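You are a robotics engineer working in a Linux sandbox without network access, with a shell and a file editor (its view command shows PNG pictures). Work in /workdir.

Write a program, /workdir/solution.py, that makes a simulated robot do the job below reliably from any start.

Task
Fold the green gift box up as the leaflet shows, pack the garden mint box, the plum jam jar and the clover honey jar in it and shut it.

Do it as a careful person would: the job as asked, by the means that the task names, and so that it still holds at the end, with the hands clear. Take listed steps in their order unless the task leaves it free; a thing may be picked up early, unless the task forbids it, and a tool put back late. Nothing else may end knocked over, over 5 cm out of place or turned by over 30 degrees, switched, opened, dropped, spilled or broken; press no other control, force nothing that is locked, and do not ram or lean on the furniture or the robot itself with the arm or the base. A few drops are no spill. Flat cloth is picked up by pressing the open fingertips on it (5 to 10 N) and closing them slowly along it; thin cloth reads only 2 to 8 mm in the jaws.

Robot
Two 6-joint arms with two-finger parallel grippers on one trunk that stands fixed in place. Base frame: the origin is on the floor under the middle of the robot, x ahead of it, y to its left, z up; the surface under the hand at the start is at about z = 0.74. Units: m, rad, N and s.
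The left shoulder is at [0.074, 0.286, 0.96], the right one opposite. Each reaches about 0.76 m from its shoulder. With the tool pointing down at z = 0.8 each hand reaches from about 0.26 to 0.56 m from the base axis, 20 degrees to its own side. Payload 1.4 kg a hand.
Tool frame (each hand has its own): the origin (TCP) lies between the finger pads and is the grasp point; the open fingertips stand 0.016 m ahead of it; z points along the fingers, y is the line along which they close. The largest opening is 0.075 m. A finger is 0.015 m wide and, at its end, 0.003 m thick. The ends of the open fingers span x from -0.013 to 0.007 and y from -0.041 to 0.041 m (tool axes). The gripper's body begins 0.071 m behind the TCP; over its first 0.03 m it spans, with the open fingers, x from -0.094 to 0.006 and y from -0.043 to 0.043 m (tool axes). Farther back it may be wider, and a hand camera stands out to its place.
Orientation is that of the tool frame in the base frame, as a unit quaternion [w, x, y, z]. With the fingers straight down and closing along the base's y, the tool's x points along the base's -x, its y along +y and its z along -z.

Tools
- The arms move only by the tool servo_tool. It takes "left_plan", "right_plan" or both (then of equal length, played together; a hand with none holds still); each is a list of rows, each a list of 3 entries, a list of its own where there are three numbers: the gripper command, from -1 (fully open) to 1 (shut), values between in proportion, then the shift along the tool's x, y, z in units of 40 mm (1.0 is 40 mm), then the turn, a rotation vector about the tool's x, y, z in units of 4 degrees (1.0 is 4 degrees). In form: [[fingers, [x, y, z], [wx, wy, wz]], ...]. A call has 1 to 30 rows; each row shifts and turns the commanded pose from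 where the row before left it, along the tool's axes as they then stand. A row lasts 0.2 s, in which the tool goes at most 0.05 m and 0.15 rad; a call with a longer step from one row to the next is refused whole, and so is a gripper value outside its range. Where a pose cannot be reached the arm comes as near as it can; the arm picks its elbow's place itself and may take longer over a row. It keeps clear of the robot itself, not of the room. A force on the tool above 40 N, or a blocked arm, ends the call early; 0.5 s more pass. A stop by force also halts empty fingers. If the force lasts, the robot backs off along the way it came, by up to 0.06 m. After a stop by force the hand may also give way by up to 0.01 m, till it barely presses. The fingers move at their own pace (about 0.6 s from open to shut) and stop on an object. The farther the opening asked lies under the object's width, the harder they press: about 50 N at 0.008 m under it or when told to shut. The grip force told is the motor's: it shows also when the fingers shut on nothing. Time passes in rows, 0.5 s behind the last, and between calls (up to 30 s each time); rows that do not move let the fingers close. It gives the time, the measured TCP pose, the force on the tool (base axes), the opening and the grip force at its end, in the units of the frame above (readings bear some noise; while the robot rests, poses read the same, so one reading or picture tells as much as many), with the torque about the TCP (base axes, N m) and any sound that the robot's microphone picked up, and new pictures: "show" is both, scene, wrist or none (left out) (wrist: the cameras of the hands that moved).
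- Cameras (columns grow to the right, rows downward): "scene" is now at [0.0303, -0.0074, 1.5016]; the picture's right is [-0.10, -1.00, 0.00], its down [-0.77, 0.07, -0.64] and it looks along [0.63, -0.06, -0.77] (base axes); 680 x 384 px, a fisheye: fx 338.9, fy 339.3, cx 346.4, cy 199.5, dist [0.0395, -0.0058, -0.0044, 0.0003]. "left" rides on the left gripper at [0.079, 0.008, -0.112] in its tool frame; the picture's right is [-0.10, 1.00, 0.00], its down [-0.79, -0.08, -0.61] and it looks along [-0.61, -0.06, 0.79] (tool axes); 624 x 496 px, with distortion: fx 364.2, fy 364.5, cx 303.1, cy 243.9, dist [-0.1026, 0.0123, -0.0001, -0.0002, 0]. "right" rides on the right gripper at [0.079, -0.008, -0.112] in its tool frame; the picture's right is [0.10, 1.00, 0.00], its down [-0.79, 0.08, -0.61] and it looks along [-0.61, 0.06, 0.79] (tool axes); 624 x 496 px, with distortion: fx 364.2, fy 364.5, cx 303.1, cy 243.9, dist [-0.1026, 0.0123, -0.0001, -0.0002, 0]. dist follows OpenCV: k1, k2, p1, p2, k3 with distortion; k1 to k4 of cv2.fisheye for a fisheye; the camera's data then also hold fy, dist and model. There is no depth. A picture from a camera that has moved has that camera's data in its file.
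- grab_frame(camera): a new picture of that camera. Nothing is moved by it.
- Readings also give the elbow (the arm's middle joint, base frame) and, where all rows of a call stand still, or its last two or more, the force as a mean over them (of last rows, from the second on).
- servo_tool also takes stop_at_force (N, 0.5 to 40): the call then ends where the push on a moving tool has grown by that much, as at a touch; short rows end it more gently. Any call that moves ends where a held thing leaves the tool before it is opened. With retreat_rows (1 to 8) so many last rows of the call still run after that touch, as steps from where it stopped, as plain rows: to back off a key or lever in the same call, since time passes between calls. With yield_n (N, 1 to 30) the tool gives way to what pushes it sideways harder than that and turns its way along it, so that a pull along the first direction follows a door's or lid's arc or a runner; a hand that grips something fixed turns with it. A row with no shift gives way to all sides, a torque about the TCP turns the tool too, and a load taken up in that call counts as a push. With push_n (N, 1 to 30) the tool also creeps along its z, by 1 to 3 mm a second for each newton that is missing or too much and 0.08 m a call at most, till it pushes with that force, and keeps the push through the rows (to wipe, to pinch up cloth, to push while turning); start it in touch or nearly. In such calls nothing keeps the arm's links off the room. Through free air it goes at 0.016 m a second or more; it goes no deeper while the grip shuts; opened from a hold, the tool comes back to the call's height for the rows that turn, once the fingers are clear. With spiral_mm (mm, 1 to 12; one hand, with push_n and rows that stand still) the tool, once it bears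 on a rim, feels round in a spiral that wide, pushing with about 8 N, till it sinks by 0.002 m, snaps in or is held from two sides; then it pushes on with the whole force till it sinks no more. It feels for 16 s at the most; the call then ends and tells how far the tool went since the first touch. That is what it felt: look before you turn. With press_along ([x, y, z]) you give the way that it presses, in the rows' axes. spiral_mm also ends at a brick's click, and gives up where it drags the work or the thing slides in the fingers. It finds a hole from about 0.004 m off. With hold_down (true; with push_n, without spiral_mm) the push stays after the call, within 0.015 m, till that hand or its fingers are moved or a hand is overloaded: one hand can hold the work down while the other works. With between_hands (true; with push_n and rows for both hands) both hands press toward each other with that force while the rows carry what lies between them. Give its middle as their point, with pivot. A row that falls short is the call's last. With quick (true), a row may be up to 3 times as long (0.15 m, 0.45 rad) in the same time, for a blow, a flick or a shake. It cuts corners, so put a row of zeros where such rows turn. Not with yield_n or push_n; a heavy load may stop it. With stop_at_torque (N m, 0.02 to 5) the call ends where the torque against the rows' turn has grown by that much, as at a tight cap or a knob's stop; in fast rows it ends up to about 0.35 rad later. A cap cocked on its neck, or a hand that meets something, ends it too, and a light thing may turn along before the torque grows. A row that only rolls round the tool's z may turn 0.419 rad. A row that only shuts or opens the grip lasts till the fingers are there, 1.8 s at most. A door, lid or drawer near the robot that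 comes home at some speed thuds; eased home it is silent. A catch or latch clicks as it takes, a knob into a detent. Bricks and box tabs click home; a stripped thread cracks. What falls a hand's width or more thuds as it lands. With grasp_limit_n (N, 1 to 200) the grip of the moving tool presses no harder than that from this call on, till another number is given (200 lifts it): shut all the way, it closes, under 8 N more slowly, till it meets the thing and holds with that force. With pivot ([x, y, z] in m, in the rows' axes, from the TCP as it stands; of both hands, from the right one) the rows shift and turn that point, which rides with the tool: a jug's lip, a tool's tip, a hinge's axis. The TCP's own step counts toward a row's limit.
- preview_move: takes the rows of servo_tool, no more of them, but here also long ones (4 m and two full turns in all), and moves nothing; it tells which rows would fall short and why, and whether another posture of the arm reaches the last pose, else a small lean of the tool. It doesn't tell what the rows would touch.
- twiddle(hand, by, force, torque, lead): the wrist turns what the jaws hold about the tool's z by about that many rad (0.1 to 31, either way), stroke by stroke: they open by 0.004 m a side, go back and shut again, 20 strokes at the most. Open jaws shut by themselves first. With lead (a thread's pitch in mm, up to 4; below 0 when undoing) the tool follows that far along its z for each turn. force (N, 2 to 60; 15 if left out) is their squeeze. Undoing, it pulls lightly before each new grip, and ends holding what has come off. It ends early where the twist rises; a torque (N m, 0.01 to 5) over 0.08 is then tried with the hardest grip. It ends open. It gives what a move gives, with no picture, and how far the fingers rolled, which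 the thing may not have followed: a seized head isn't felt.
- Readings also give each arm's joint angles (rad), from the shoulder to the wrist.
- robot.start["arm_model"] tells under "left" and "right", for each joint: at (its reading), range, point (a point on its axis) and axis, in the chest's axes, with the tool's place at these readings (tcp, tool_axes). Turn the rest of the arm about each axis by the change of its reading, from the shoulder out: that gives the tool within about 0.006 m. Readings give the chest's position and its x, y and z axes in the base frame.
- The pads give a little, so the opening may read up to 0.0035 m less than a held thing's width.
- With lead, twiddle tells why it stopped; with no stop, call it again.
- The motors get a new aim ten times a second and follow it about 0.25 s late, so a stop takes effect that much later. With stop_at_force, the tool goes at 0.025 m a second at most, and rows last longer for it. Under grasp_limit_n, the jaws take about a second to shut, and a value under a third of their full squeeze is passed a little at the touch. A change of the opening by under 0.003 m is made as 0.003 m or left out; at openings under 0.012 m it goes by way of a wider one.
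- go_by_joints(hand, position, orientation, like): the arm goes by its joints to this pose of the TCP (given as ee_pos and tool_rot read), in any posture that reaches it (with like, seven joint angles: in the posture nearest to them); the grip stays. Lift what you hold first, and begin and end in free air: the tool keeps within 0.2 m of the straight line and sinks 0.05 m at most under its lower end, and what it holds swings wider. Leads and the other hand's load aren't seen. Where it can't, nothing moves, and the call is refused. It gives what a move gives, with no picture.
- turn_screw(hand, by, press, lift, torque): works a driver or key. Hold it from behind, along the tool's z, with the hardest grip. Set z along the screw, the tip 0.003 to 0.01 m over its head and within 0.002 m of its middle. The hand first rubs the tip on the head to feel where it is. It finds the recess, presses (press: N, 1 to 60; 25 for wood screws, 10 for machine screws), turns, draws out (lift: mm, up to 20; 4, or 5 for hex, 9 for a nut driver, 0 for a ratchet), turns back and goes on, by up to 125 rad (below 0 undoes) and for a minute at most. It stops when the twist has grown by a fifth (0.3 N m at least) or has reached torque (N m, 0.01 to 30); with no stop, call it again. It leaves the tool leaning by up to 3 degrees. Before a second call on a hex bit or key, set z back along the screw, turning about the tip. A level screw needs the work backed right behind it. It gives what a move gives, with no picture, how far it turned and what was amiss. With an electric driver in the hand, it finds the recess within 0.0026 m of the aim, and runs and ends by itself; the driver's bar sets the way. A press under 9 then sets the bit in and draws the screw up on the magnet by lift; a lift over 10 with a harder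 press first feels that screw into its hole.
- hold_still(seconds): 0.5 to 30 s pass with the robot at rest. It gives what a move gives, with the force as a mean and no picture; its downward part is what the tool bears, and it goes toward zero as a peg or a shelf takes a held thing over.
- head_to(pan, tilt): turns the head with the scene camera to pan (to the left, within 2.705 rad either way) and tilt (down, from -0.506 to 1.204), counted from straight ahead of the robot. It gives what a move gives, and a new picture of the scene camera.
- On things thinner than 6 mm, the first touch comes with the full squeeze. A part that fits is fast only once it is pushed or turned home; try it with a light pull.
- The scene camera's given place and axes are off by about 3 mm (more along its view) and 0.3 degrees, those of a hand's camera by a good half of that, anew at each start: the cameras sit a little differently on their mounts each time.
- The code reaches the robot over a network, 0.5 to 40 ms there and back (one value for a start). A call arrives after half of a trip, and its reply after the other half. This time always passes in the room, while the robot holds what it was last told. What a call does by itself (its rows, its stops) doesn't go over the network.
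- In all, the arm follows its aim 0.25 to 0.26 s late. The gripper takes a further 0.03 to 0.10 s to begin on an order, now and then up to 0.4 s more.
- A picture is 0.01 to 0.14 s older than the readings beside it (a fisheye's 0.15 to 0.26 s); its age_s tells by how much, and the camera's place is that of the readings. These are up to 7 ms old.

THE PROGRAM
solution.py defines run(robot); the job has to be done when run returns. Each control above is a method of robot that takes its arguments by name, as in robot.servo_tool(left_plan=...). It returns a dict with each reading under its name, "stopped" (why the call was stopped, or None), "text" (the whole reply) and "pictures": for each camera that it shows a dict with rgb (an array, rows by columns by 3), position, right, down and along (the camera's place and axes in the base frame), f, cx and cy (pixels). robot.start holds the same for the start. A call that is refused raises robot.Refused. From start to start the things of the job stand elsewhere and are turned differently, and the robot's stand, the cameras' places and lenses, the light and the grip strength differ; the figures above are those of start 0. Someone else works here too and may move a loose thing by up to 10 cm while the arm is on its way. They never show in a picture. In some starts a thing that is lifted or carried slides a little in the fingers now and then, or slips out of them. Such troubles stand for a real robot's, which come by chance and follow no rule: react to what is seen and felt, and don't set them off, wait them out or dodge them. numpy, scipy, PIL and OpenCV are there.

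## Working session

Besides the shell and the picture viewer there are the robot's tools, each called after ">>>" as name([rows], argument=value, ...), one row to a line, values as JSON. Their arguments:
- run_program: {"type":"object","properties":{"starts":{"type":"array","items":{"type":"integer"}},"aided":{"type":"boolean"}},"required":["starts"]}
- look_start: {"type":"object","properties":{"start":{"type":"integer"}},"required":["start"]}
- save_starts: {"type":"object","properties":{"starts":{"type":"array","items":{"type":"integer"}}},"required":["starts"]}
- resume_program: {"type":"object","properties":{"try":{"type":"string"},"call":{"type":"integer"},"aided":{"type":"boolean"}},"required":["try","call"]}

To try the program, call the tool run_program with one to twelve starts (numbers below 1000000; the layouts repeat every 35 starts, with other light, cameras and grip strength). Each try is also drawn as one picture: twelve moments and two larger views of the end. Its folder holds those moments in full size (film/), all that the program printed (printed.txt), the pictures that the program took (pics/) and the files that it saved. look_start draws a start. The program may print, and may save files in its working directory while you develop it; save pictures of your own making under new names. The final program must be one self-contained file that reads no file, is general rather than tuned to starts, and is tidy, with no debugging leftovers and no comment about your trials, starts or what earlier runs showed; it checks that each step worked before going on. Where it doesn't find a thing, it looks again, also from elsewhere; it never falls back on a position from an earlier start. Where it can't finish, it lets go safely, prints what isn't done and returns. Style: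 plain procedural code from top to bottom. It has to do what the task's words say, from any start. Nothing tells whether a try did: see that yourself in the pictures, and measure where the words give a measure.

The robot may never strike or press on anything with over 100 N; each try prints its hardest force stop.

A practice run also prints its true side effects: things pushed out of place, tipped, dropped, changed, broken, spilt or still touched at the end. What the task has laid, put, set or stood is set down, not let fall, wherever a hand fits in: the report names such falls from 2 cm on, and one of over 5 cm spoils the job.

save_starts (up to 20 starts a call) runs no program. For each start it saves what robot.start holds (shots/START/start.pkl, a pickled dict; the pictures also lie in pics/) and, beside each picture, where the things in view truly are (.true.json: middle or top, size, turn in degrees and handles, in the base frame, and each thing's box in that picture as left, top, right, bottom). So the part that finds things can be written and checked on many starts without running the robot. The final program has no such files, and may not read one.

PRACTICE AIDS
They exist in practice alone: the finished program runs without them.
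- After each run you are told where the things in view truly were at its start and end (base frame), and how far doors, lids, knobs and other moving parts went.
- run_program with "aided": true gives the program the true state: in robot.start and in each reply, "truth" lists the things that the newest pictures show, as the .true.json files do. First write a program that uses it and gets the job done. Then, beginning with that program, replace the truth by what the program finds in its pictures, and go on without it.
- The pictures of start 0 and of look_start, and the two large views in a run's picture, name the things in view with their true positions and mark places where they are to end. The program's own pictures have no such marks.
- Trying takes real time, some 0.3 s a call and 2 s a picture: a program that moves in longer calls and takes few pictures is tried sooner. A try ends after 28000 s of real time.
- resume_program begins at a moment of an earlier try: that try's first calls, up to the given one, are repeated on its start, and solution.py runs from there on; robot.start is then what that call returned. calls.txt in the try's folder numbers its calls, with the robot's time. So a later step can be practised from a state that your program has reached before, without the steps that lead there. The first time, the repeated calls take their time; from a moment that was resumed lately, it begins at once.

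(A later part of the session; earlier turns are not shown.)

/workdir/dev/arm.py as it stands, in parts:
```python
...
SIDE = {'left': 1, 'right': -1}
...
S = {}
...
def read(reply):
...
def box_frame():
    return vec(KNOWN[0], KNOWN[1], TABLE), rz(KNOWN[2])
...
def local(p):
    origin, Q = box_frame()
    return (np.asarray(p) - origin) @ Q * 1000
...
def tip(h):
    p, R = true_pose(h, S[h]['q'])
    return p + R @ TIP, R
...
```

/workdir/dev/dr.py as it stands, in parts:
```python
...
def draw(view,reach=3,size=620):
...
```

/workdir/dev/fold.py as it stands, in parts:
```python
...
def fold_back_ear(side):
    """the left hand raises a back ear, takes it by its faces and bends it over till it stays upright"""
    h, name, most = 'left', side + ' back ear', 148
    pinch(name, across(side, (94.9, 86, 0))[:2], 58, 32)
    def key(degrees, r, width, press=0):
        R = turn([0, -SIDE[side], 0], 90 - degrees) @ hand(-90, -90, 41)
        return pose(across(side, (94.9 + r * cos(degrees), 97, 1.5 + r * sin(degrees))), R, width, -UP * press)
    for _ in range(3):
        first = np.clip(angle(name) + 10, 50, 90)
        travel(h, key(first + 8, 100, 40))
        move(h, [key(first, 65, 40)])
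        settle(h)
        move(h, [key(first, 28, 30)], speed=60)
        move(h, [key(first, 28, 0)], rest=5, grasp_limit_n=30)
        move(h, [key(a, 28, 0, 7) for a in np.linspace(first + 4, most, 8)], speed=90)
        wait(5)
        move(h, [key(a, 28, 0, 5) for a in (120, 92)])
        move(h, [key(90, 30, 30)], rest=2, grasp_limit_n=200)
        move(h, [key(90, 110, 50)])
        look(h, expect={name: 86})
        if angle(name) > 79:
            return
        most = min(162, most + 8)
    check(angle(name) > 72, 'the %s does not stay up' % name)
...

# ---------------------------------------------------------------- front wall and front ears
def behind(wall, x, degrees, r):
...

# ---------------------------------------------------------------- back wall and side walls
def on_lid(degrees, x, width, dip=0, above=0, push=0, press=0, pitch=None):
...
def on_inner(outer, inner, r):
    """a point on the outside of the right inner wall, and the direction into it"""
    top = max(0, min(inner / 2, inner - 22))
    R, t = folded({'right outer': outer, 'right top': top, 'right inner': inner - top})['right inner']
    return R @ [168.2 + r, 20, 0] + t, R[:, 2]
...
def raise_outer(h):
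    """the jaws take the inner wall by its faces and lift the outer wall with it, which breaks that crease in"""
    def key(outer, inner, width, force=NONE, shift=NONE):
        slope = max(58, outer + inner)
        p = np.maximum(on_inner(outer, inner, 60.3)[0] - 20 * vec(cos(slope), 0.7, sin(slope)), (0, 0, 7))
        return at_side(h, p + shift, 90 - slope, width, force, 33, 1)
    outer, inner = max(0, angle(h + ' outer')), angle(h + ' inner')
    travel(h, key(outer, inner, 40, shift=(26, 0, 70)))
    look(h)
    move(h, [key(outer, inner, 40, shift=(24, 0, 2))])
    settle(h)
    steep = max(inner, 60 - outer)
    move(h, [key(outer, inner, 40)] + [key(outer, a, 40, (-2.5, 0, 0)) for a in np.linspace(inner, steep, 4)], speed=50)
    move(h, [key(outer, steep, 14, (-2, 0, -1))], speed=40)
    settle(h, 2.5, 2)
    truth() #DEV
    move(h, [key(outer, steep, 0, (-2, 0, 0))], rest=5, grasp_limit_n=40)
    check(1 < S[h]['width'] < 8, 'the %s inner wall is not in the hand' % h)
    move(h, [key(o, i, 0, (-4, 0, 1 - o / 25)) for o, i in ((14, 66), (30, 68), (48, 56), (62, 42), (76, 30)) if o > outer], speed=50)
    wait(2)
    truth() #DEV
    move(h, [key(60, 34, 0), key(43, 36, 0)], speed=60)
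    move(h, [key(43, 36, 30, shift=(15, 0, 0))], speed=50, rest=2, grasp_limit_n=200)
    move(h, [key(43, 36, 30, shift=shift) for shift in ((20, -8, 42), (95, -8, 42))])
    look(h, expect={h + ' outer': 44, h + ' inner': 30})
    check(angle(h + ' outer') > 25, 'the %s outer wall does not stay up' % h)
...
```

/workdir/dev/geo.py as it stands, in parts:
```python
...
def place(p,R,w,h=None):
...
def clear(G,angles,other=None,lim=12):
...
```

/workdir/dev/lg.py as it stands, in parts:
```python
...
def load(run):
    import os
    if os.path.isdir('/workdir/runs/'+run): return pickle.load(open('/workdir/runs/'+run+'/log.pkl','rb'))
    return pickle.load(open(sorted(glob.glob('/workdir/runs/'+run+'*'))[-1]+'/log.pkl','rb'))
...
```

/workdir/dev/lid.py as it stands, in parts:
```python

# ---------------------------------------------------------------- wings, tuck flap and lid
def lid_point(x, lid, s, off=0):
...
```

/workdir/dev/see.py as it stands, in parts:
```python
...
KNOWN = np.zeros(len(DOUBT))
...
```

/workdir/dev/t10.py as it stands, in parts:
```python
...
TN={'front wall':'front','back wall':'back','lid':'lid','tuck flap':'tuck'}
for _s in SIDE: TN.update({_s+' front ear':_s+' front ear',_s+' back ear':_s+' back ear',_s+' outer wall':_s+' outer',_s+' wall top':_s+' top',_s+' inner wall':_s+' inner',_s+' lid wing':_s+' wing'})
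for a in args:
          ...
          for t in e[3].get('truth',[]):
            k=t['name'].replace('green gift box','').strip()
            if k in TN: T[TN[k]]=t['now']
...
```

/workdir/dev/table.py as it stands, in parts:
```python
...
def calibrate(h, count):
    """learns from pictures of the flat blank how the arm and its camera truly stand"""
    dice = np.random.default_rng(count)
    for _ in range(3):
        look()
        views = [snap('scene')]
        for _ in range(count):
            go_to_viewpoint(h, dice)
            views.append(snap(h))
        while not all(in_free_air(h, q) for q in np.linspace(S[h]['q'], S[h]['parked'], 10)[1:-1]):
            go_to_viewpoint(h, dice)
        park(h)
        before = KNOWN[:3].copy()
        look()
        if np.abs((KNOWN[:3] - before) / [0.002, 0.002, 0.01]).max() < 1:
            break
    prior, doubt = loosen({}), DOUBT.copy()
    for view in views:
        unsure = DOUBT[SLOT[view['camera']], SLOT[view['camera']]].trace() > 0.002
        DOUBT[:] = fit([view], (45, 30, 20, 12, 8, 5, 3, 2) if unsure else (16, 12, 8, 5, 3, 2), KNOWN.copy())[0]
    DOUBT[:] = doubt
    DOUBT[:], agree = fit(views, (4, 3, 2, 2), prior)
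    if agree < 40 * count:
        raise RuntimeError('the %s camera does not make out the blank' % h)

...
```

View /workdir/dev/t.jpg

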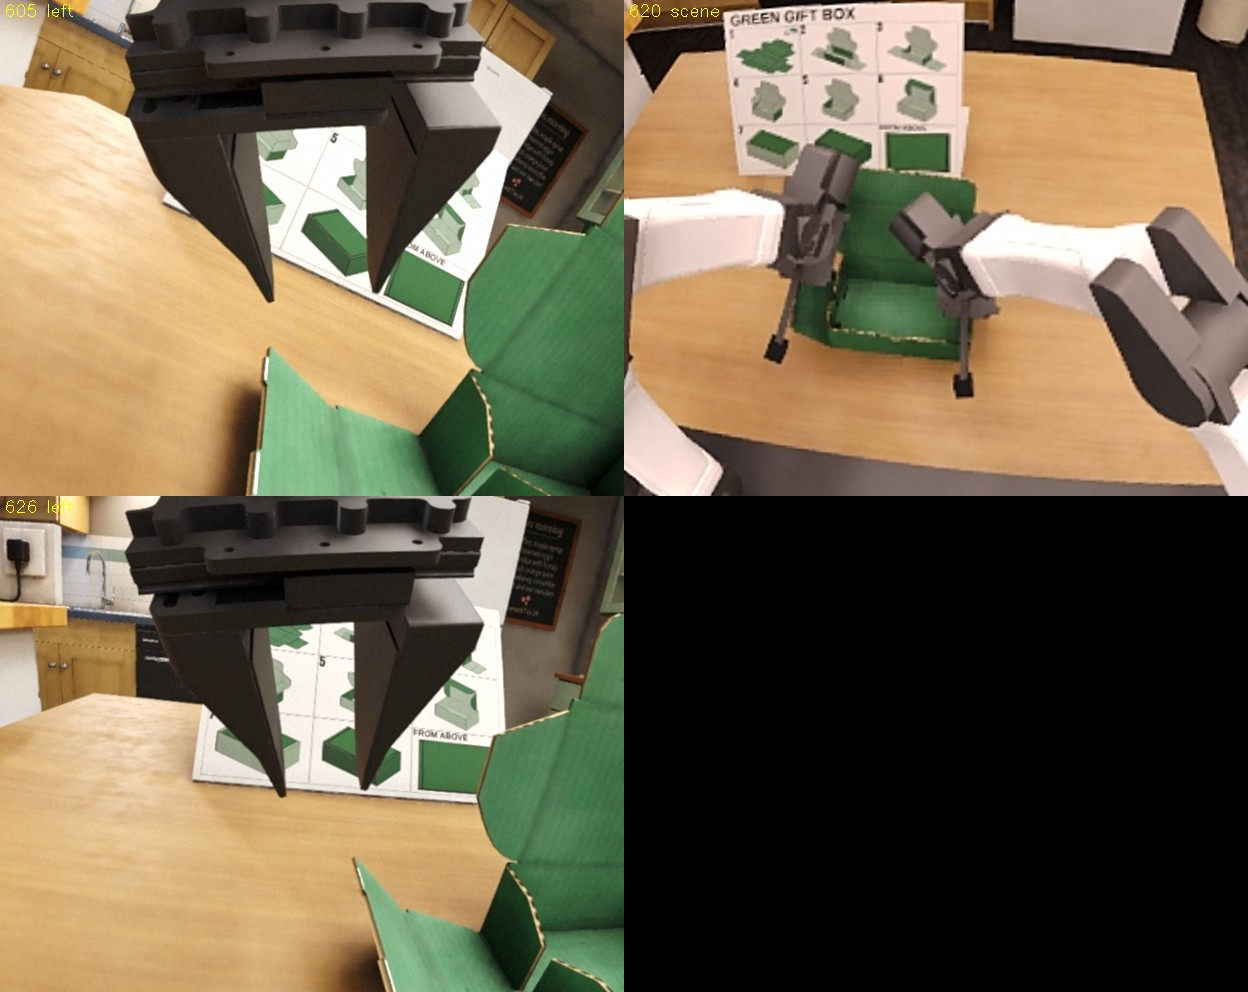

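```bash
cd /workdir/dev && cat geo.py lg.py tq.py fl.py; ./lk 082_start24 560 760 | grep -E "raise_outer|roll|Try|latch" | cut -c1-190
```

```text
# offline clearance checks and drawings
import numpy as np, cv2
from scipy.spatial import cKDTree
exec(''.join(open('/workdir/dev/'+f).read() for f in ('arm.py','vis.py','see.py')))
def boxpts(x0,x1,y0,y1,z0,z1,s=8):
    g=np.stack(np.meshgrid(*[np.linspace(a,b,int(abs(b-a)/s)+2) for a,b in((x0,x1),(y0,y1),(z0,z1))]),-1).reshape(-1,3); return g
import functools
def gripper(w): return gripper_(int(round(max(w,0)/4)*4))
@functools.cache
def gripper_(w):
    P={}
    for k,s in(('f+',1),('f-',-1)):
        L=[]
        for z in np.r_[np.arange(16,-20,-2.),np.arange(-20,-61,-4)]:
            xl=np.interp(-z,[-16,0,22,37,50],[-4,-18,-40,-60,-92]); th=3+(16-z)*.34
            for x in np.linspace(xl,7,int((7-xl)/3)+2):
                t=th*np.interp(x,[xl,max(xl+.1,-10)],[0.4,1]) if xl<-12 else th
                L+=[(x,s*(w/2+u),z) for u in(0,t/2,t)]
        P[k]=np.array(L)
    P['plate']=np.vstack([boxpts(-94,7,-43,43,-80,-60),boxpts(-80,0,-w/2-27,w/2+27,-68,-58,12)])
    a=np.linspace(0,6.28,20); P['wrist']=np.array([(-44+30*np.cos(t),30*np.sin(t),z) for t in a for z in np.arange(-80,-200,-10)])
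    P['cam']=np.vstack([boxpts(70,95,-18,18,-135,-100),np.linspace((0,0,-160),(80,0,-125),12)])
    for k in P: P[k]=P[k]-[0,0,16]
    return P
def place(p,R,w,h=None):
    G={k:v@R.T+np.array(p,float) for k,v in gripper(w).items()}
    if h:
        pw,Rw,_,_=pose(p,R); q,m=reading_for(h,pw-Rw@TIP,Rw); J,A,_=frames(h,q); J=local(J)
        L=[]
        A=A@box_frame()[1]
        for a,b,r in((J[3],J[4],33),(J[2],J[3],33),(J[4]-A[4]*35,J[4]-A[4]*100,33)):
            d=(b-a)/np.linalg.norm(b-a); u=np.cross(d,[.3,.5,.8]);u/=np.linalg.norm(u); v=np.cross(d,u)
            L+=[a+(b-a)*t+r*(np.cos(f)*u+np.sin(f)*v) for t in np.linspace(0,1,14) for f in np.linspace(0,6,10)]
        G['arm']=np.array(L[:280]); G['motor']=np.array(L[280:])
    return G
def margin(h,p,R):
    pw,Rw,_,_=pose(p,R); q,m=reading_for(h,pw-Rw@TIP,Rw); return round(float(m),2),q.round(2)
def panel_dist(P,angles):
    out={}
    for n,(R,t) in folded(angles).items():
        Q=(P-t)@R; poly=np.array(PANELS[n][3],float); a=poly;b=np.roll(poly,-1,0); d=b-a
        s=np.clip(((Q[:,None,:2]-a)*d).sum(2)/(d*d).sum(1),0,1); e=np.linalg.norm(Q[:,None,:2]-a-s[...,None]*d,axis=2).min(1)
        cr=d[:,0]*(Q[:,None,1]-a[:,1])-d[:,1]*(Q[:,None,0]-a[:,0]); ins=(cr>=0).all(1)|(cr<=0).all(1)
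        out[n]=np.hypot(np.where(ins,0,e),np.maximum(np.abs(Q[:,2]-1.5)-1.5,0)).min()
    return out
def clear(G,angles,other=None,lim=12):
    s=[]
    for k,P in G.items():
        if P[:,2].min()<lim and k[0]!='f': s.append('%s/table %.0f'%(k,P[:,2].min()))
        s+=['%s/%s %.0f'%(k,n,d) for n,d in panel_dist(P,angles).items() if d<lim]
        if other:
            for k2,P2 in other.items():
                d=cKDTree(P).query(P2)[0].min()
                if d<30: s.append('%s~%s %.0f'%(k,k2,d))
    return ', '.join(s)
def draw(scenes,views=((-90,0),(180,0),(-90,90)),k=0.9,c=(0,30,70),size=(370,300)):
    rows=[]
    for angles,Gs in scenes:
        ims=[]
        for az,el in views:
            f=vec(cos(az)*cos(el),sin(az)*cos(el),sin(el)); r=vec(-sin(az),cos(az),0); u=np.cross(f,r)
            im=np.full((size[1],size[0],3),255,np.uint8); pr=lambda P:np.int32(np.c_[(P-c)@r*k+size[0]/2,size[1]/2-(P-c)@u*k])
            for G,col in zip(Gs,((200,80,0),(0,0,220))):
                for n,P in G.items():
                    if n not in('cam','arm'): cv2.polylines(im,[cv2.convexHull(pr(P))],1,col)
                    else:
                        for x,y in pr(P): cv2.circle(im,(int(x),int(y)),0,col)
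            for n,(R,t) in folded(angles).items():
                cv2.polylines(im,[pr(np.c_[np.array(PANELS[n][3],float),np.full(len(PANELS[n][3]),1.5)]@R.T+t)],1,(0,130,0),1,cv2.LINE_AA)
            ims.append(im)
        rows.append(np.hstack(ims))
    cv2.imwrite('/workdir/dev/t.png',np.vstack(rows))
S.update(left={},right={}); KNOWN[:3]=0.37,0.17,-1.5
import pickle,glob,cv2,numpy as np
def load(run):
    import os
    if os.path.isdir('/workdir/runs/'+run): return pickle.load(open('/workdir/runs/'+run+'/log.pkl','rb'))
    return pickle.load(open(sorted(glob.glob('/workdir/runs/'+run+'*'))[-1]+'/log.pkl','rb'))
def rgb(p):
    p=dict(p); p['rgb']=cv2.imdecode(p['rgb'],1)[:,:,::-1].copy()
    for k in('position','right','down','along','dist'): p[k]=np.array(p[k],float)
    return p
# helper: load library without robot, ideal calibration
import numpy as np
src=''.join(open('/workdir/dev/'+f).read() for f in ('arm.py','vis.py','see.py','table.py','fold.py','items.py','lid.py') if __import__('os').path.exists('/workdir/dev/'+f))
exec(src); S.update(left={},right={},bent=set(),locked=set(),clicks=0)
np.set_printoptions(suppress=True,linewidth=200,precision=2)
def show(h,key,t=''):
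    p,R=key[:2]; q,m=reading_for(h,p-R@TIP,R); print(t,'m %.2f'%m,np.degrees(q).round(),'hull x %.0f'%(np.min(p[0]+HULL@R[0])*1000),'tip',(p*1000).round())
import geo
def hull(h,key):
    geo.KNOWN[:]=KNOWN; p,R,w,_=key; return geo.place(local(p),box_frame()[1].T@R,w or 0,h)
def gaps(h,key,angles,o=None,lim=15): return geo.clear(hull(h,key),angles,o and hull(other(h),o),lim)
# fl.py RUN n0 n1 : both hands' tips and forces (box frame) for these calls
import sys
exec(open('/workdir/dev/tq.py').read())
from lg import load
log=load(sys.argv[1]); S['left']={};S['right']={}
for n,name,kw,d in log[int(sys.argv[2]):int(sys.argv[3])+1]:
    if name in('grab_frame','preview_move'): continue
    KNOWN[:]=d['known']; read(d); Q=box_frame()[1]
    print(n,d['at'],*['%s %s F%s w%.0f'%(h[0],local(tip(h)[0]).round().astype(int),(S[h]['force']@Q).round().astype(int),S[h]['width']) for h in SIDE],str(d['stopped'] or '')[:30])
 T #561 raise_outer:20 ([0.364, 0.17, 0.743], -70.0, 1) ro=83 F=87 rfe=89 B=69 rbe=88 ri=21 lfe=84 lid=8 li=25 lbe=87 lw=5
L #566 raise_outer:24 375 173 -70 err 9 5 -1 TILT 2 271/1,50/26 ro 43(43) ri 29(29) | ro=43 F=87 rfe=89 B=68 rbe=88 ri=29 lfe=84 lid=8 li=25 lbe=87 lw=4
L #572 roll_side:11 377 175 -70 err 10 4 0 240/0 ro 92(43) ri 83(74) | ro=43 F=87 rfe=90 B=70 rbe=91 ri=74 lfe=84 lid=8 li=25 lbe=87 lw=4
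L #577 roll_side:15 377 175 -67 err 9 5 0 215/2 B 87(90) lid 16(12) | ro=43 F=87 rfe=90 B=90 rbe=90 ri=78 lfe=84 lid=12 li=25 lbe=87 lw=2 tuck=-2
L #580 latch_side:4 375 174 -68 err 9 5 0 183/2 | ro=43 F=87 rfe=90 B=90 rbe=90 ri=140 lfe=84 lid=12 rw=-4 li=25 lbe=87 lw=2
L #641 raise_outer:8 406 167 -88 err 10 2 0 212/12,72/4 | ro=90 F=88 rfe=90 rt=89 B=90 rbe=90 ri=91 lfe=83 li=25 lbe=87 lw=11
 T #652 raise_outer:15 ([0.396, 0.165, 0.741], -88.0, 0) ro=90 F=88 rfe=90 rt=89 B=90 rbe=90 ri=91 lo=9 lfe=83 li=40 lt=7 lbe=87 lw=11
 T #657 raise_outer:20 ([0.395, 0.164, 0.744], -87.0, 2) ro=90 F=88 rfe=90 rt=90 B=86 rbe=90 ri=90 lo=72 lfe=88 li=30 lt=4 lbe=87 lw=75
L #664 raise_outer:24 404 166 -86 err 9 1 1 166/46,59/30 lo 35(34) li 27(27) | ro=90 F=88 rfe=90 rt=90 B=86 rbe=90 ri=90 lo=34 lfe=84 lid=-10 li=27 lbe=87 lw=38
L #677 roll_side:11 405 168 -88 err 10 3 -1 143/15 lo 91(88) li 17(81) | ro=90 F=88 rfe=90 rt=90 B=85 rbe=90 ri=90 lo=88 lfe=89 lid=-10 li=81 lt=14 lbe=89 lw=102
L #682 latch_side:4 405 168 -88 err 10 3 -1 109/16 | ro=90 F=88 rfe=90 rt=90 B=85 rbe=90 ri=90 lo=90 lfe=90 lid=-10 li=139 lt=13 lbe=90 lw=77
```

```bash
cd /workdir/dev && cat > hit.py <<'E'
# hit.py RUN hand n... : clearances of the logged pose from the true box
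import sys,re
exec(open('/workdir/dev/tq.py').read())
from lg import load
TN={'front wall':'front','back wall':'back','lid':'lid','tuck flap':'tuck'}
for _s in SIDE: TN.update({_s+' front ear':_s+' front ear',_s+' back ear':_s+' back ear',_s+' outer wall':_s+' outer',_s+' wall top':_s+' top',_s+' inner wall':_s+' inner',_s+' lid wing':_s+' wing'})
log=load(sys.argv[1]); h=sys.argv[2]; T={}; want=[int(a) for a in sys.argv[3:]]; sc=[]
for n,name,kw,d in log[:max(want)+1]:
    if d['pictures']:
        for t in d.get('truth',[]):
            k=t['name'].replace('green gift box','').strip()
            if k in TN: T[TN[k]]=t['now']
    if n in want:
        KNOWN[:]=d['known']; read(d); geo.KNOWN[:]=KNOWN; p,R=tip(h); G=geo.place(local(p),box_frame()[1].T@R,S[h]['width'],h)
        print(n,d['at'],local(p).round(),geo.clear(G,T,lim=25)); sc.append((dict(T),[G]))
geo.draw(sc,c=(-60*SIDE[h],30,120))
E
python3 hit.py 082_start22 left 620; python3 hit.py 082_start24 left 657 677
```

```text
Traceback (most recent call last):
  File "/workdir/dev/hit.py", line 14, in <module>
    KNOWN[:]=d['known']; read(d); geo.KNOWN[:]=KNOWN; p,R=tip(h); G=geo.place(local(p),box_frame()[1].T@R,S[h]['width'],h)
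                         ~~~~^^^
  File "<string>", line 97, in read
KeyError: 'left_joint angles'
Traceback (most recent call last):
  File "/workdir/dev/hit.py", line 14, in <module>
    KNOWN[:]=d['known']; read(d); geo.KNOWN[:]=KNOWN; p,R=tip(h); G=geo.place(local(p),box_frame()[1].T@R,S[h]['width'],h)
                         ~~~~^^^
  File "<string>", line 97, in read
KeyError: 'left_joint angles'
```

View /workdir/dev/t.png

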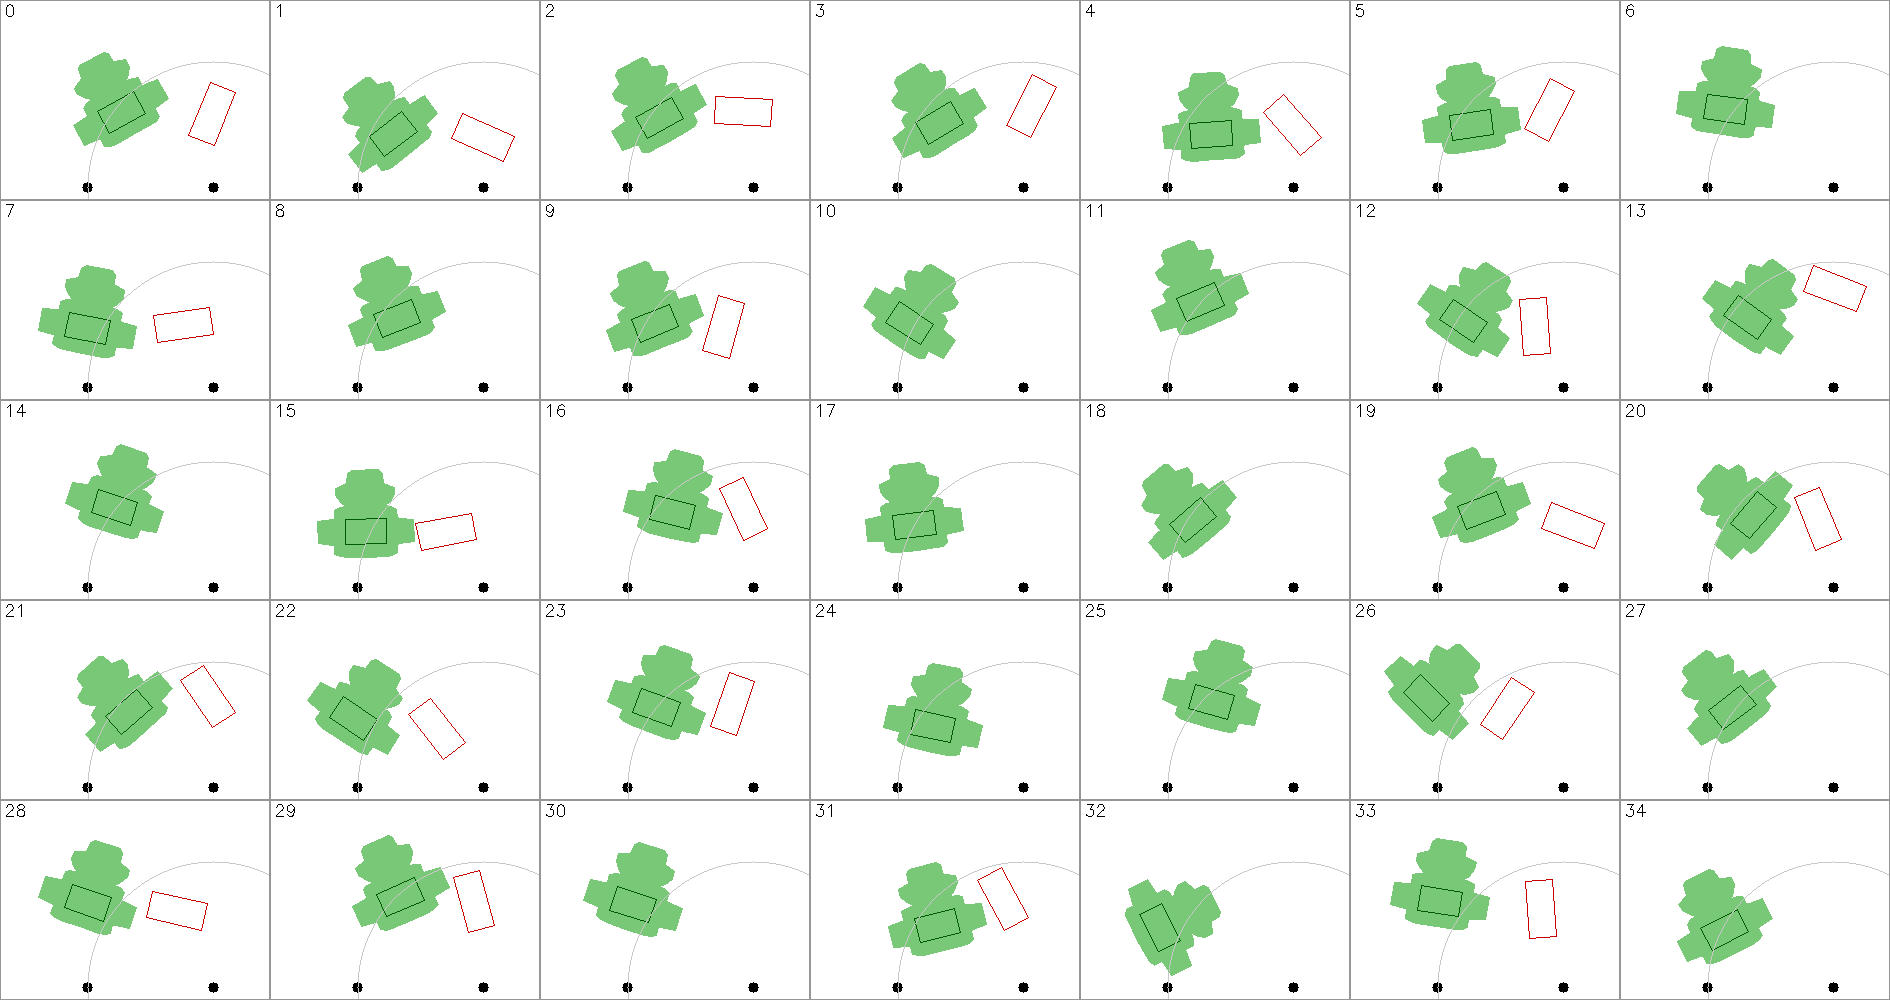

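```bash
cd /workdir/dev && python3 - <<'E'
s=open('hit.py').read()
s=s.replace("    if n in want:","    if 'left_joint angles' in d: last=d\n    if n in want:").replace("read(d);","read(last);")
open('hit.py','w').write(s)
E
python3 hit.py 082_start24 left 657 677; python3 hit.py 082_start22 left 620 659 697
```

```text
657 raise_outer:20 [-106.    4.  105.] f+/left inner 0, f+/left wing 1, f-/tuck 25, f-/left inner 4, f-/left wing 5
677 roll_side:11 [-76.  17.  64.] f+/left front ear 15, f+/left back ear 5, f+/left outer 0, f+/left top 7, f+/left inner 11, f-/left inner 1, f-/left wing 9, plate/left wing 25
620 raise_outer:20 [-127.    2.  111.] f+/tuck 13, f+/left inner 4, f-/lid 22, f-/tuck 9, f-/left inner 8, plate/tuck 11
659 raise_outer:20 [-126.    7.  115.] f+/tuck 17, f+/left inner 6, f-/tuck 14, f-/left inner 9, plate/tuck 16
697 raise_outer:20 [-126.    8.  112.] f+/tuck 18, f+/left inner 0, f+/left wing 24, f-/tuck 15, f-/left inner 6, plate/tuck 17
```

View /workdir/dev/t.png

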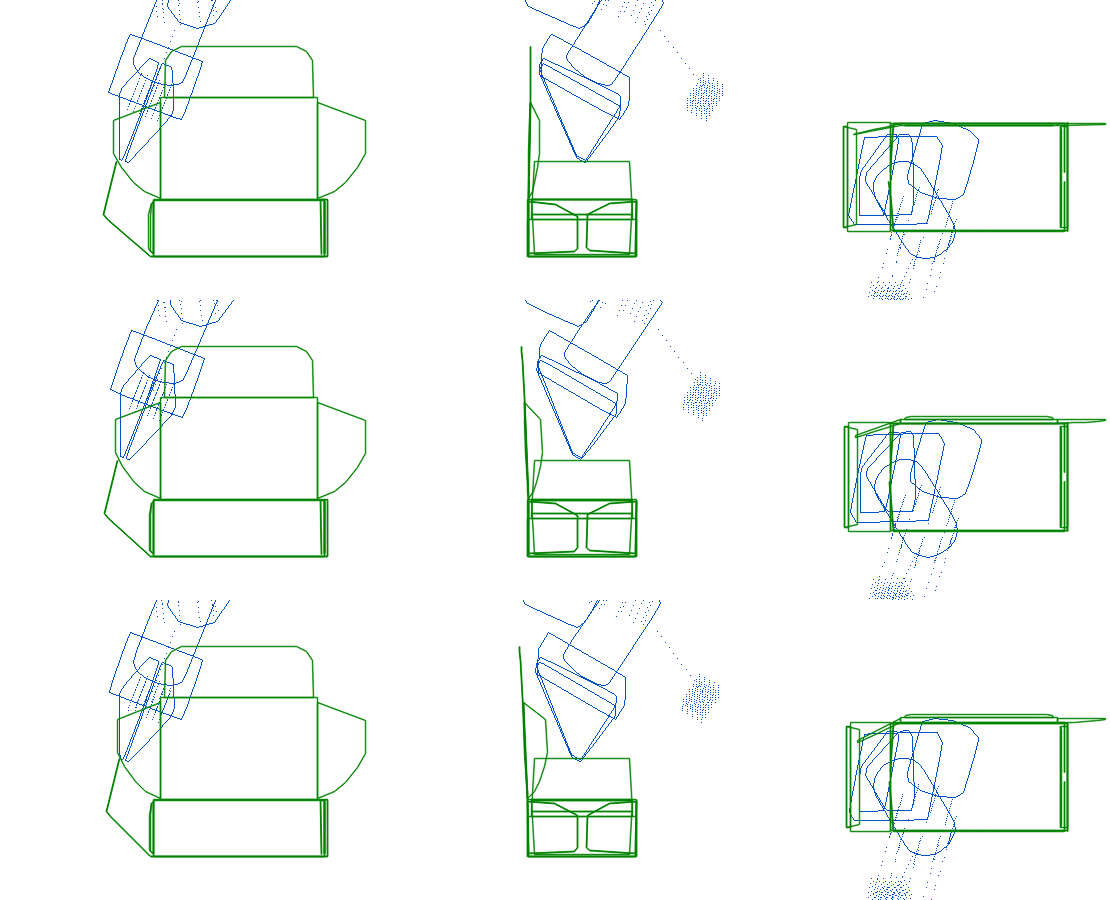

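```bash
cd /workdir/dev && W=210 ./lk 082_start22 1090 1400 | grep -vE "carry|grip_side" | sed -E 's/F=8[0-9] rfe.*lbe=9[0-9]/../' | tail -32; echo; W=200 ./lk 082_start24 1000 1300 | grep -E "tuck" | sed -E 's/ro=90 F=.*lbe=9[0-9]/../' | tail -16
```

```text
item #1159 clove s 0.68 ('err', ([1., 2]), '') true [-39 -20 22] 0
L #1185 fold_wing:9 410 168 -89 err 4 2 0 173/6,82/25 lid -1(-1) | .. lw=11
 T #1192 fold_wing:15 ([0.405, 0.166, 0.741], -89.0, 0) .. lid=-5 lw=166
L #1195 fold_wing:17 410 169 -88 err 5 3 1 156/5,73/30 lw 100(99) | .. lid=-5 lw=99
L #1224 fold_wing:9 410 174 -89 err 5 7 -0 189/5,121/82 lid 0(-1) | .. lw=99
 T #1231 fold_wing:15 ([0.407, 0.17, 0.741], -87.0, 0) .. lid=-6 lw=99
L #1234 fold_wing:17 412 177 -89 err 5 7 -2 169/3,135/23 rw 86(88) | .. lid=-6 lw=99
L #1237 fold_wing:9 412 177 -88 err 5 7 -1 168/4,163/14 lid -2(-6) | .. lid=-6 lw=99
 T #1244 fold_wing:15 ([0.407, 0.17, 0.741], -88.0, 0) F=90 rfe=90 ro=90 ri=92 rt=87 B=89 rbe=90 lfe=90 lo=90 rw=170 lt=86 li=95 lbe=90 lid=-6 lw=99
L #1247 fold_wing:17 411 177 -88 err 5 7 -0 200/3,122/27 rw 99(101) | F=90 rfe=90 ro=90 ri=92 rt=87 B=89 rbe=90 lfe=90 lo=90 rw=101 lt=86 li=95 lbe=90 lid=-6 lw=99
L #1260 fold_tuck:4 412 175 -87 err 5 5 1 236/4,71/12 | F=90 rfe=90 ro=90 ri=92 rt=87 B=89 rbe=90 lfe=90 lo=90 rw=101 lt=84 li=95 lbe=90 lw=99
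L #1277 fold_tuck:16 410 174 -88 err 6 6 -0 290/11,66/60 lid 13(15) tuck 48(48) | F=90 rfe=90 ro=90 ri=92 rt=87 B=89 rbe=90 lfe=90 lo=90 rw=101 lt=84 li=95 lbe=90 lid=15 lw=99 tuck=48
L #1280 guide_tuck_in:4 410 174 -88 err 6 6 0 292/13,56/12 | F=90 rfe=90 ro=90 ri=92 rt=87 B=89 rbe=90 lfe=90 lo=90 rw=101 lt=84 li=95 lbe=90 lid=15 lw=99 tuck=48
L #1289 guide_tuck_in:10 410 173 -87 err 6 5 1 203/12,32/29 lid 27(33) tuck 77(68) | F=90 rfe=90 ro=90 ri=92 rt=87 B=91 rbe=90 lfe=90 lo=90 rw=101 lt=84 li=95 lbe=90 lid=33 lw=99 tuck=68
 T #1296 guide_tuck_in:18 ([0.404, 0.168, 0.741], -88.0, 0) F=90 rfe=90 ro=90 ri=92 rt=87 B=91 rbe=90 lfe=90 lo=90 rw=100 lt=84 li=95 lbe=90 lid=49 lw=99 tuck=66
 T #1300 guide_tuck_in:18 ([0.394, 0.17, 0.741], -90.0, 0) F=90 rfe=90 ro=90 ri=92 rt=87 B=91 rbe=90 lfe=90 lo=90 rw=100 lt=84 li=95 lbe=90 lid=61 lw=99 tuck=48
 T #1304 guide_tuck_in:18 ([0.392, 0.169, 0.741], -91.0, 0) F=90 rfe=90 ro=90 ri=92 rt=87 B=91 rbe=90 lfe=90 lo=90 rw=100 lt=84 li=95 lbe=90 lid=64 lw=99 tuck=48
 T #1308 guide_tuck_in:18 ([0.392, 0.169, 0.741], -91.0, 0) F=90 rfe=90 ro=90 ri=92 rt=87 B=91 rbe=90 lfe=90 lo=90 rw=100 lt=84 li=95 lbe=90 lid=78 lw=98 tuck=48
 T #1312 guide_tuck_in:18 ([0.391, 0.169, 0.741], -91.0, 0) F=90 rfe=90 ro=90 ri=92 rt=87 B=91 rbe=90 lfe=90 lo=90 rw=100 lt=84 li=95 lbe=90 lid=86 lw=98 tuck=44
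 T #1315 guide_tuck_in:21 ([0.392, 0.169, 0.741], -91.0, 0) F=91 rfe=90 ro=90 ri=92 rt=87 B=91 rbe=90 lfe=90 lo=90 rw=100 lt=84 li=95 lbe=90 lid=87 lw=98 tuck=43
L #1324 shut_lid:13 396 174 -91 err 4 5 0 244/51,13/34,87/17 lid 29(54) tuck 116(43) | F=91 rfe=90 ro=90 ri=92 rt=87 B=91 rbe=90 lfe=90 lo=90 rw=100 lt=84 li=95 lbe=90 lid=54 lw=98 tuck=43
Trying again, as the lid is not shut
L #1339 persist:18 396 174 -91 err 4 5 0 235/2,80/10,127/3 lid 52(54) tuck 46(43) | F=91 rfe=90 ro=90 ri=92 rt=87 B=91 rbe=90 lfe=90 lo=90 rw=100 lt=84 li=95 lbe=90 lid=54 lw=98 tuck=43
L #1342 guide_tuck_in:4 398 174 -91 err 6 5 0 225/3,92/6 | F=91 rfe=90 ro=90 ri=92 rt=87 B=91 rbe=90 lfe=90 lo=90 rw=100 lt=84 li=95 lbe=90 lid=54 lw=98 tuck=43
L #1351 guide_tuck_in:10 397 174 -90 err 5 5 1 162/4,14/20 lid 58(58) tuck 52(43) | F=91 rfe=90 ro=90 ri=92 rt=87 B=91 rbe=90 lfe=90 lo=90 rw=100 lt=84 li=95 lbe=90 lid=58 lw=98 tuck=43
 T #1359 guide_tuck_in:18 ([0.392, 0.169, 0.741], -91.0, 0) F=91 rfe=90 ro=90 ri=92 rt=87 B=91 rbe=90 lfe=90 lo=90 rw=100 lt=84 li=95 lbe=90 lid=56 lw=98 tuck=43
 T #1363 guide_tuck_in:18 ([0.389, 0.169, 0.741], -91.0, 0) F=91 rfe=90 ro=90 ri=92 rt=87 B=91 rbe=90 lfe=90 lo=90 rw=100 lt=84 li=95 lbe=90 lid=65 lw=98 tuck=43
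 T #1367 guide_tuck_in:18 ([0.387, 0.17, 0.741], -91.0, 0) F=91 rfe=90 ro=90 ri=92 rt=87 B=91 rbe=90 lfe=90 lo=90 rw=100 lt=84 li=95 lbe=90 lid=70 lw=98 tuck=43
 T #1371 guide_tuck_in:18 ([0.386, 0.169, 0.741], -91.0, 0) F=91 rfe=90 ro=90 ri=92 rt=87 B=91 rbe=90 lfe=90 lo=90 rw=100 lt=84 li=95 lbe=90 lid=81 lw=98 tuck=43
 T #1375 guide_tuck_in:18 ([0.386, 0.169, 0.741], -91.0, 0) F=91 rfe=90 ro=90 ri=92 rt=87 B=91 rbe=90 lfe=90 lo=90 rw=100 lt=84 li=95 lbe=90 lid=87 lw=98 tuck=42
 T #1378 guide_tuck_in:21 ([0.386, 0.169, 0.741], -91.0, 0) F=91 rfe=90 ro=90 ri=92 rt=87 B=91 rbe=90 lfe=90 lo=90 rw=100 lt=84 li=95 lbe=90 lid=87 lw=98 tuck=43
L #1387 shut_lid:13 390 175 -91 err 4 6 -0 215/36,34/53,99/8 lid 90(54) tuck 88(43) | F=91 rfe=90 ro=90 ri=92 rt=87 B=91 rbe=90 lfe=90 lo=90 rw=100 lt=84 li=95 lbe=90 lid=54 lw=98 tuck=43

 T #1004 guide_tuck_in:18 ([0.415, 0.166, 0.741], -88.0, 0) .. lw=95 tuck=80
 T #1008 guide_tuck_in:18 ([0.415, 0.166, 0.741], -88.0, 0) .. lw=95 tuck=99
 T #1012 guide_tuck_in:18 ([0.415, 0.166, 0.741], -88.0, 0) .. lw=95 tuck=114
 T #1016 guide_tuck_in:18 ([0.415, 0.166, 0.741], -88.0, 0) .. lw=95 tuck=115
 T #1020 guide_tuck_in:18 ([0.415, 0.166, 0.741], -88.0, 0) .. lw=95 tuck=112
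 T #1023 guide_tuck_in:21 ([0.415, 0.166, 0.741], -88.0, 0) .. lw=95 tuck=88
L #1032 shut_lid:13 424 170 -89 err 9 4 -1 277/9,96/22,162/5 lid 88(91) tuck 87(88) | .. lw=95 tuck=88
```

```bash
cd /workdir/dev && W=200 ./lk 082_start22 1280 1316 'm #'; echo; W=200 ./lk 082_start24 985 1026 'm #|^L|T #' | sed -E 's/ro=90 F=.*lbe=9[0-9]/../'; python3 hit.py 082_start22 right 1289 1296 1300
```

```text
 m #1281 guide_tuck_in:5 r [-3.6 32.1 202.2] err [-2 -2 -5] F [-3 4 1] w 44.3 0.0
 m #1284 guide_tuck_in:6 settled r [-1.1 33.8 206.7] err [0 -0 -0] F [-3 4 0] w 44.3 0.0
 m #1285 guide_tuck_in:7 r [-5.2 -21.8 163.2] err [-4 -0 3] F [-1 2 1] w 44.3 0.1
 m #1286 guide_tuck_in:8 settled r [-0.3 -20.3 161.6] err [1 1 1] F [-2 2 2] w 44.3 0.0
 m #1290 guide_tuck_in:11 l [-9 73.4 37.4] err [1 -1 1] F [-0 5 -1] w 0.0 45.7
 m #1292 guide_tuck_in:12 settled l [-9.5 74.2 36.9] err [1 0 1] F [-1 -4 0] w 0.0 46.1
 m #1293 guide_tuck_in:13 l [-8.7 66.8 39.7] err [1 1 4] F [0 4 -0] w 0.0 46.4
 m #1294 guide_tuck_in:16 l [-9.7 64 40.2] err [0 -2 4] F [-0 -0 1] w 0.0 45.9
 m #1294 guide_tuck_in:16 r [-0.2 -31 140.3] err [1 -2 -3] F [-2 2 2] w 44.3 0.6
 m #1295 guide_tuck_in:17 settled r [-1.4 -28 142.9] err [0 1 -0] F [-2 1 2] w 44.3 0.7
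 m #1297 guide_tuck_in:16 l [-9.7 57.5 41.8] err [0 -9 6] F [-0 -2 -1] w 0.0 46.3
 m #1297 guide_tuck_in:16 r [12 -13.7 124.3] err [13 17 -3] F [-1 1 1] w 44.3 0.0
 m #1299 guide_tuck_in:17 settled r [2.2 -23.9 128.2] err [4 7 0] F [1 1 -0] w 44.0 0.2
 m #1301 guide_tuck_in:16 l [-10.1 55.5 41.7] err [-0 -11 6] F [-1 1 1] w 0.0 46.1
 m #1301 guide_tuck_in:16 r [5.7 -15.3 116.5] err [7 12 -0] F [0 -0 4] w 41.0 0.1
 m #1303 guide_tuck_in:17 settled r [3.6 -18.5 117.8] err [5 9 1] F [-2 3 -0] w 41.0 0.0
 m #1305 guide_tuck_in:16 l [-10.4 52.4 41.6] err [-0 -14 6] F [0 -1 0] w 0.0 46.3
 m #1305 guide_tuck_in:16 r [5.2 -17.9 98.9] err [7 12 -4] F [-1 0 3] w 41.0 0.1
 m #1307 guide_tuck_in:17 settled r [6.5 -21.8 97.8] err [8 8 -5] F [-1 3 0] w 41.0 0.2
 m #1309 guide_tuck_in:16 l [-10.5 51.6 41.8] err [-1 -14 6] F [-0 1 0] w 0.0 46.1
 m #1309 guide_tuck_in:16 r [6.7 -21.4 85.2] err [8 11 0] F [1 -1 4] w 45.4 0.1
 m #1311 guide_tuck_in:17 settled r [5.3 -22.7 84.6] err [7 10 -1] F [5 -2 6] w 45.4 0.2
 m #1313 guide_tuck_in:19 l [-9.8 56.8 40.4] err [0 -9 4] F [-1 -1 0] w 0.0 45.8
 m #1313 guide_tuck_in:19 r [-2.1 -61.9 67] err [-1 -22 -17] F [0 -2 6] w 54.3 1.1
 m #1314 guide_tuck_in:20 l [-9.3 61.1 39.9] err [1 -5 4] F [-1 -0 -1] w 0.0 46.3
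 m #1314 guide_tuck_in:20 r [-2.1 -56 68.8] err [-1 -6 -11] F [2 -1 6] w 71.8 0.3
 m #1316 guide_tuck_in:22 l [-190 51.1 117.3] err [0 1 7] F [-1 3 0] w 0.0 46.3

L #985 fold_tuck:16 422 170 -89 err 10 4 -1 273/3,62/39 lid 22(16) tuck 45(49) | .. lw=95 tuck=49
L #988 guide_tuck_in:4 421 170 -88 err 9 4 -0 290/4,91/9 | .. lw=95 tuck=49
 m #989 guide_tuck_in:5 r [-2.3 10.5 198.2] err [-1 -4 -1] F [-3 4 1] w 44.4 0.1
 m #992 guide_tuck_in:6 settled r [-1 15.2 193.3] err [0 1 -6] F [0 0 1] w 44.4 0.2
 m #993 guide_tuck_in:7 r [-2.7 -23.2 160.7] err [-1 -2 0] F [-2 3 2] w 44.4 0.5
 m #993 guide_tuck_in:8 settled r [-2.7 -23.2 160.7] err [-1 -2 0] F [-2 3 2] w 44.4 0.5
L #996 guide_tuck_in:10 421 169 -88 err 9 3 0 212/3,33/19 lid 28(33) tuck 81(70) | .. lw=95 tuck=70
 m #997 guide_tuck_in:11 l [-5.7 72.7 33.8] err [4 -1 -2] F [1 5 -0] w 0.0 42.0
 m #1000 guide_tuck_in:12 settled l [-10.8 75.5 34.7] err [-1 1 -1] F [1 1 0] w 0.0 41.1
 m #1001 guide_tuck_in:13 l [-7.9 66.6 38.2] err [2 1 2] F [0 4 -1] w 0.0 42.0
 m #1002 guide_tuck_in:16 l [-8 62.6 36.3] err [2 -3 0] F [-1 1 -1] w 0.0 41.3
 m #1002 guide_tuck_in:16 r [1.7 -32.1 137] err [3 -3 -6] F [-2 -0 2] w 44.4 0.4
 m #1003 guide_tuck_in:17 settled r [-0.3 -29.4 141.5] err [1 -0 -2] F [0 -2 2] w 44.4 0.7
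 T #1004 guide_tuck_in:18 ([0.415, 0.166, 0.741], -88.0, 0) .. lw=95 tuck=80
 m #1005 guide_tuck_in:16 l [-8.1 62.3 36.3] err [2 -4 0] F [0 3 2] w 0.0 41.6
 m #1005 guide_tuck_in:16 r [3.6 -29.7 120.3] err [5 1 -7] F [-3 -2 4] w 44.4 0.7
 m #1007 guide_tuck_in:17 settled r [3.3 -29.6 121.6] err [5 1 -6] F [0 -3 1] w 44.4 0.3
 T #1008 guide_tuck_in:18 ([0.415, 0.166, 0.741], -88.0, 0) .. lw=95 tuck=99
 m #1009 guide_tuck_in:16 l [-7.7 62.3 35.8] err [2 -4 -0] F [0 4 2] w 0.0 41.5
 m #1009 guide_tuck_in:16 r [4.2 -22.7 114.9] err [6 5 -2] F [0 -3 5] w 41.5 0.9
 m #1011 guide_tuck_in:17 settled r [2.1 -25.5 113.4] err [4 2 -3] F [2 -3 3] w 41.5 0.3
 T #1012 guide_tuck_in:18 ([0.415, 0.166, 0.741], -88.0, 0) .. lw=95 tuck=114
 m #1013 guide_tuck_in:16 l [-7.7 62.1 34] err [2 -4 -2] F [-1 6 1] w 0.0 41.6
 m #1013 guide_tuck_in:16 r [3.3 -26.8 97.6] err [5 3 -5] F [1 -3 6] w 41.3 12.5
 m #1015 guide_tuck_in:17 settled r [2.7 -27.7 100.1] err [4 2 -3] F [1 -2 1] w 41.0 12.4
 T #1016 guide_tuck_in:18 ([0.415, 0.166, 0.741], -88.0, 0) .. lw=95 tuck=115
 m #1017 guide_tuck_in:16 l [-7.7 62.1 34] err [2 -4 -2] F [-1 3 1] w 0.0 41.1
 m #1017 guide_tuck_in:16 r [3 -30.6 75.8] err [5 2 -9] F [1 -2 4] w 45.4 4.0
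 m #1019 guide_tuck_in:17 settled r [2.3 -31.2 78.9] err [4 1 -6] F [-0 -1 1] w 45.1 3.7
 T #1020 guide_tuck_in:18 ([0.415, 0.166, 0.741], -88.0, 0) .. lw=95 tuck=112
 m #1021 guide_tuck_in:19 l [-7.9 63.1 34.7] err [2 -3 -1] F [1 1 -0] w 0.0 41.9
 m #1021 guide_tuck_in:19 r [3.8 -59 60.4] err [5 -19 -24] F [2 -2 4] w 52.8 0.1
 m #1022 guide_tuck_in:20 l [-8.2 63.4 34.6] err [2 -3 -1] F [0 1 -0] w 0.0 41.9
 m #1022 guide_tuck_in:20 r [0.6 -59.3 62.7] err [2 -9 -17] F [2 -3 5] w 72.0 0.5
 T #1023 guide_tuck_in:21 ([0.415, 0.166, 0.741], -88.0, 0) .. lw=95 tuck=88
 m #1024 guide_tuck_in:22 l [-189.4 49 111.2] err [1 -1 1] F [-1 3 0] w 0.0 41.9
 m #1025 shut_lid:8 r [-3.6 -44.3 61.3] err [-2 8 -10] F [1 -2 9] w 74.9 0.0
 m #1026 shut_lid:9 r [-3.3 -42 59.7] err [-2 11 -12] F [-0 -0 13] w 74.9 0.4
 m #1026 shut_lid:9 bear 18 r [-3.3 -42 59.7] err [-2 11 -12] F [-0 -0 13] w 74.9 0.4
1289 guide_tuck_in:10 [  0. -21. 161.] f+/tuck 0, f-/lid 6, f-/tuck 9
1296 guide_tuck_in:18 [ -1. -28. 143.] f+/lid 18, f+/tuck 1, f-/lid 18, f-/tuck 25
1300 guide_tuck_in:18 [  2. -24. 128.] f+/lid 0, f+/tuck 0
```

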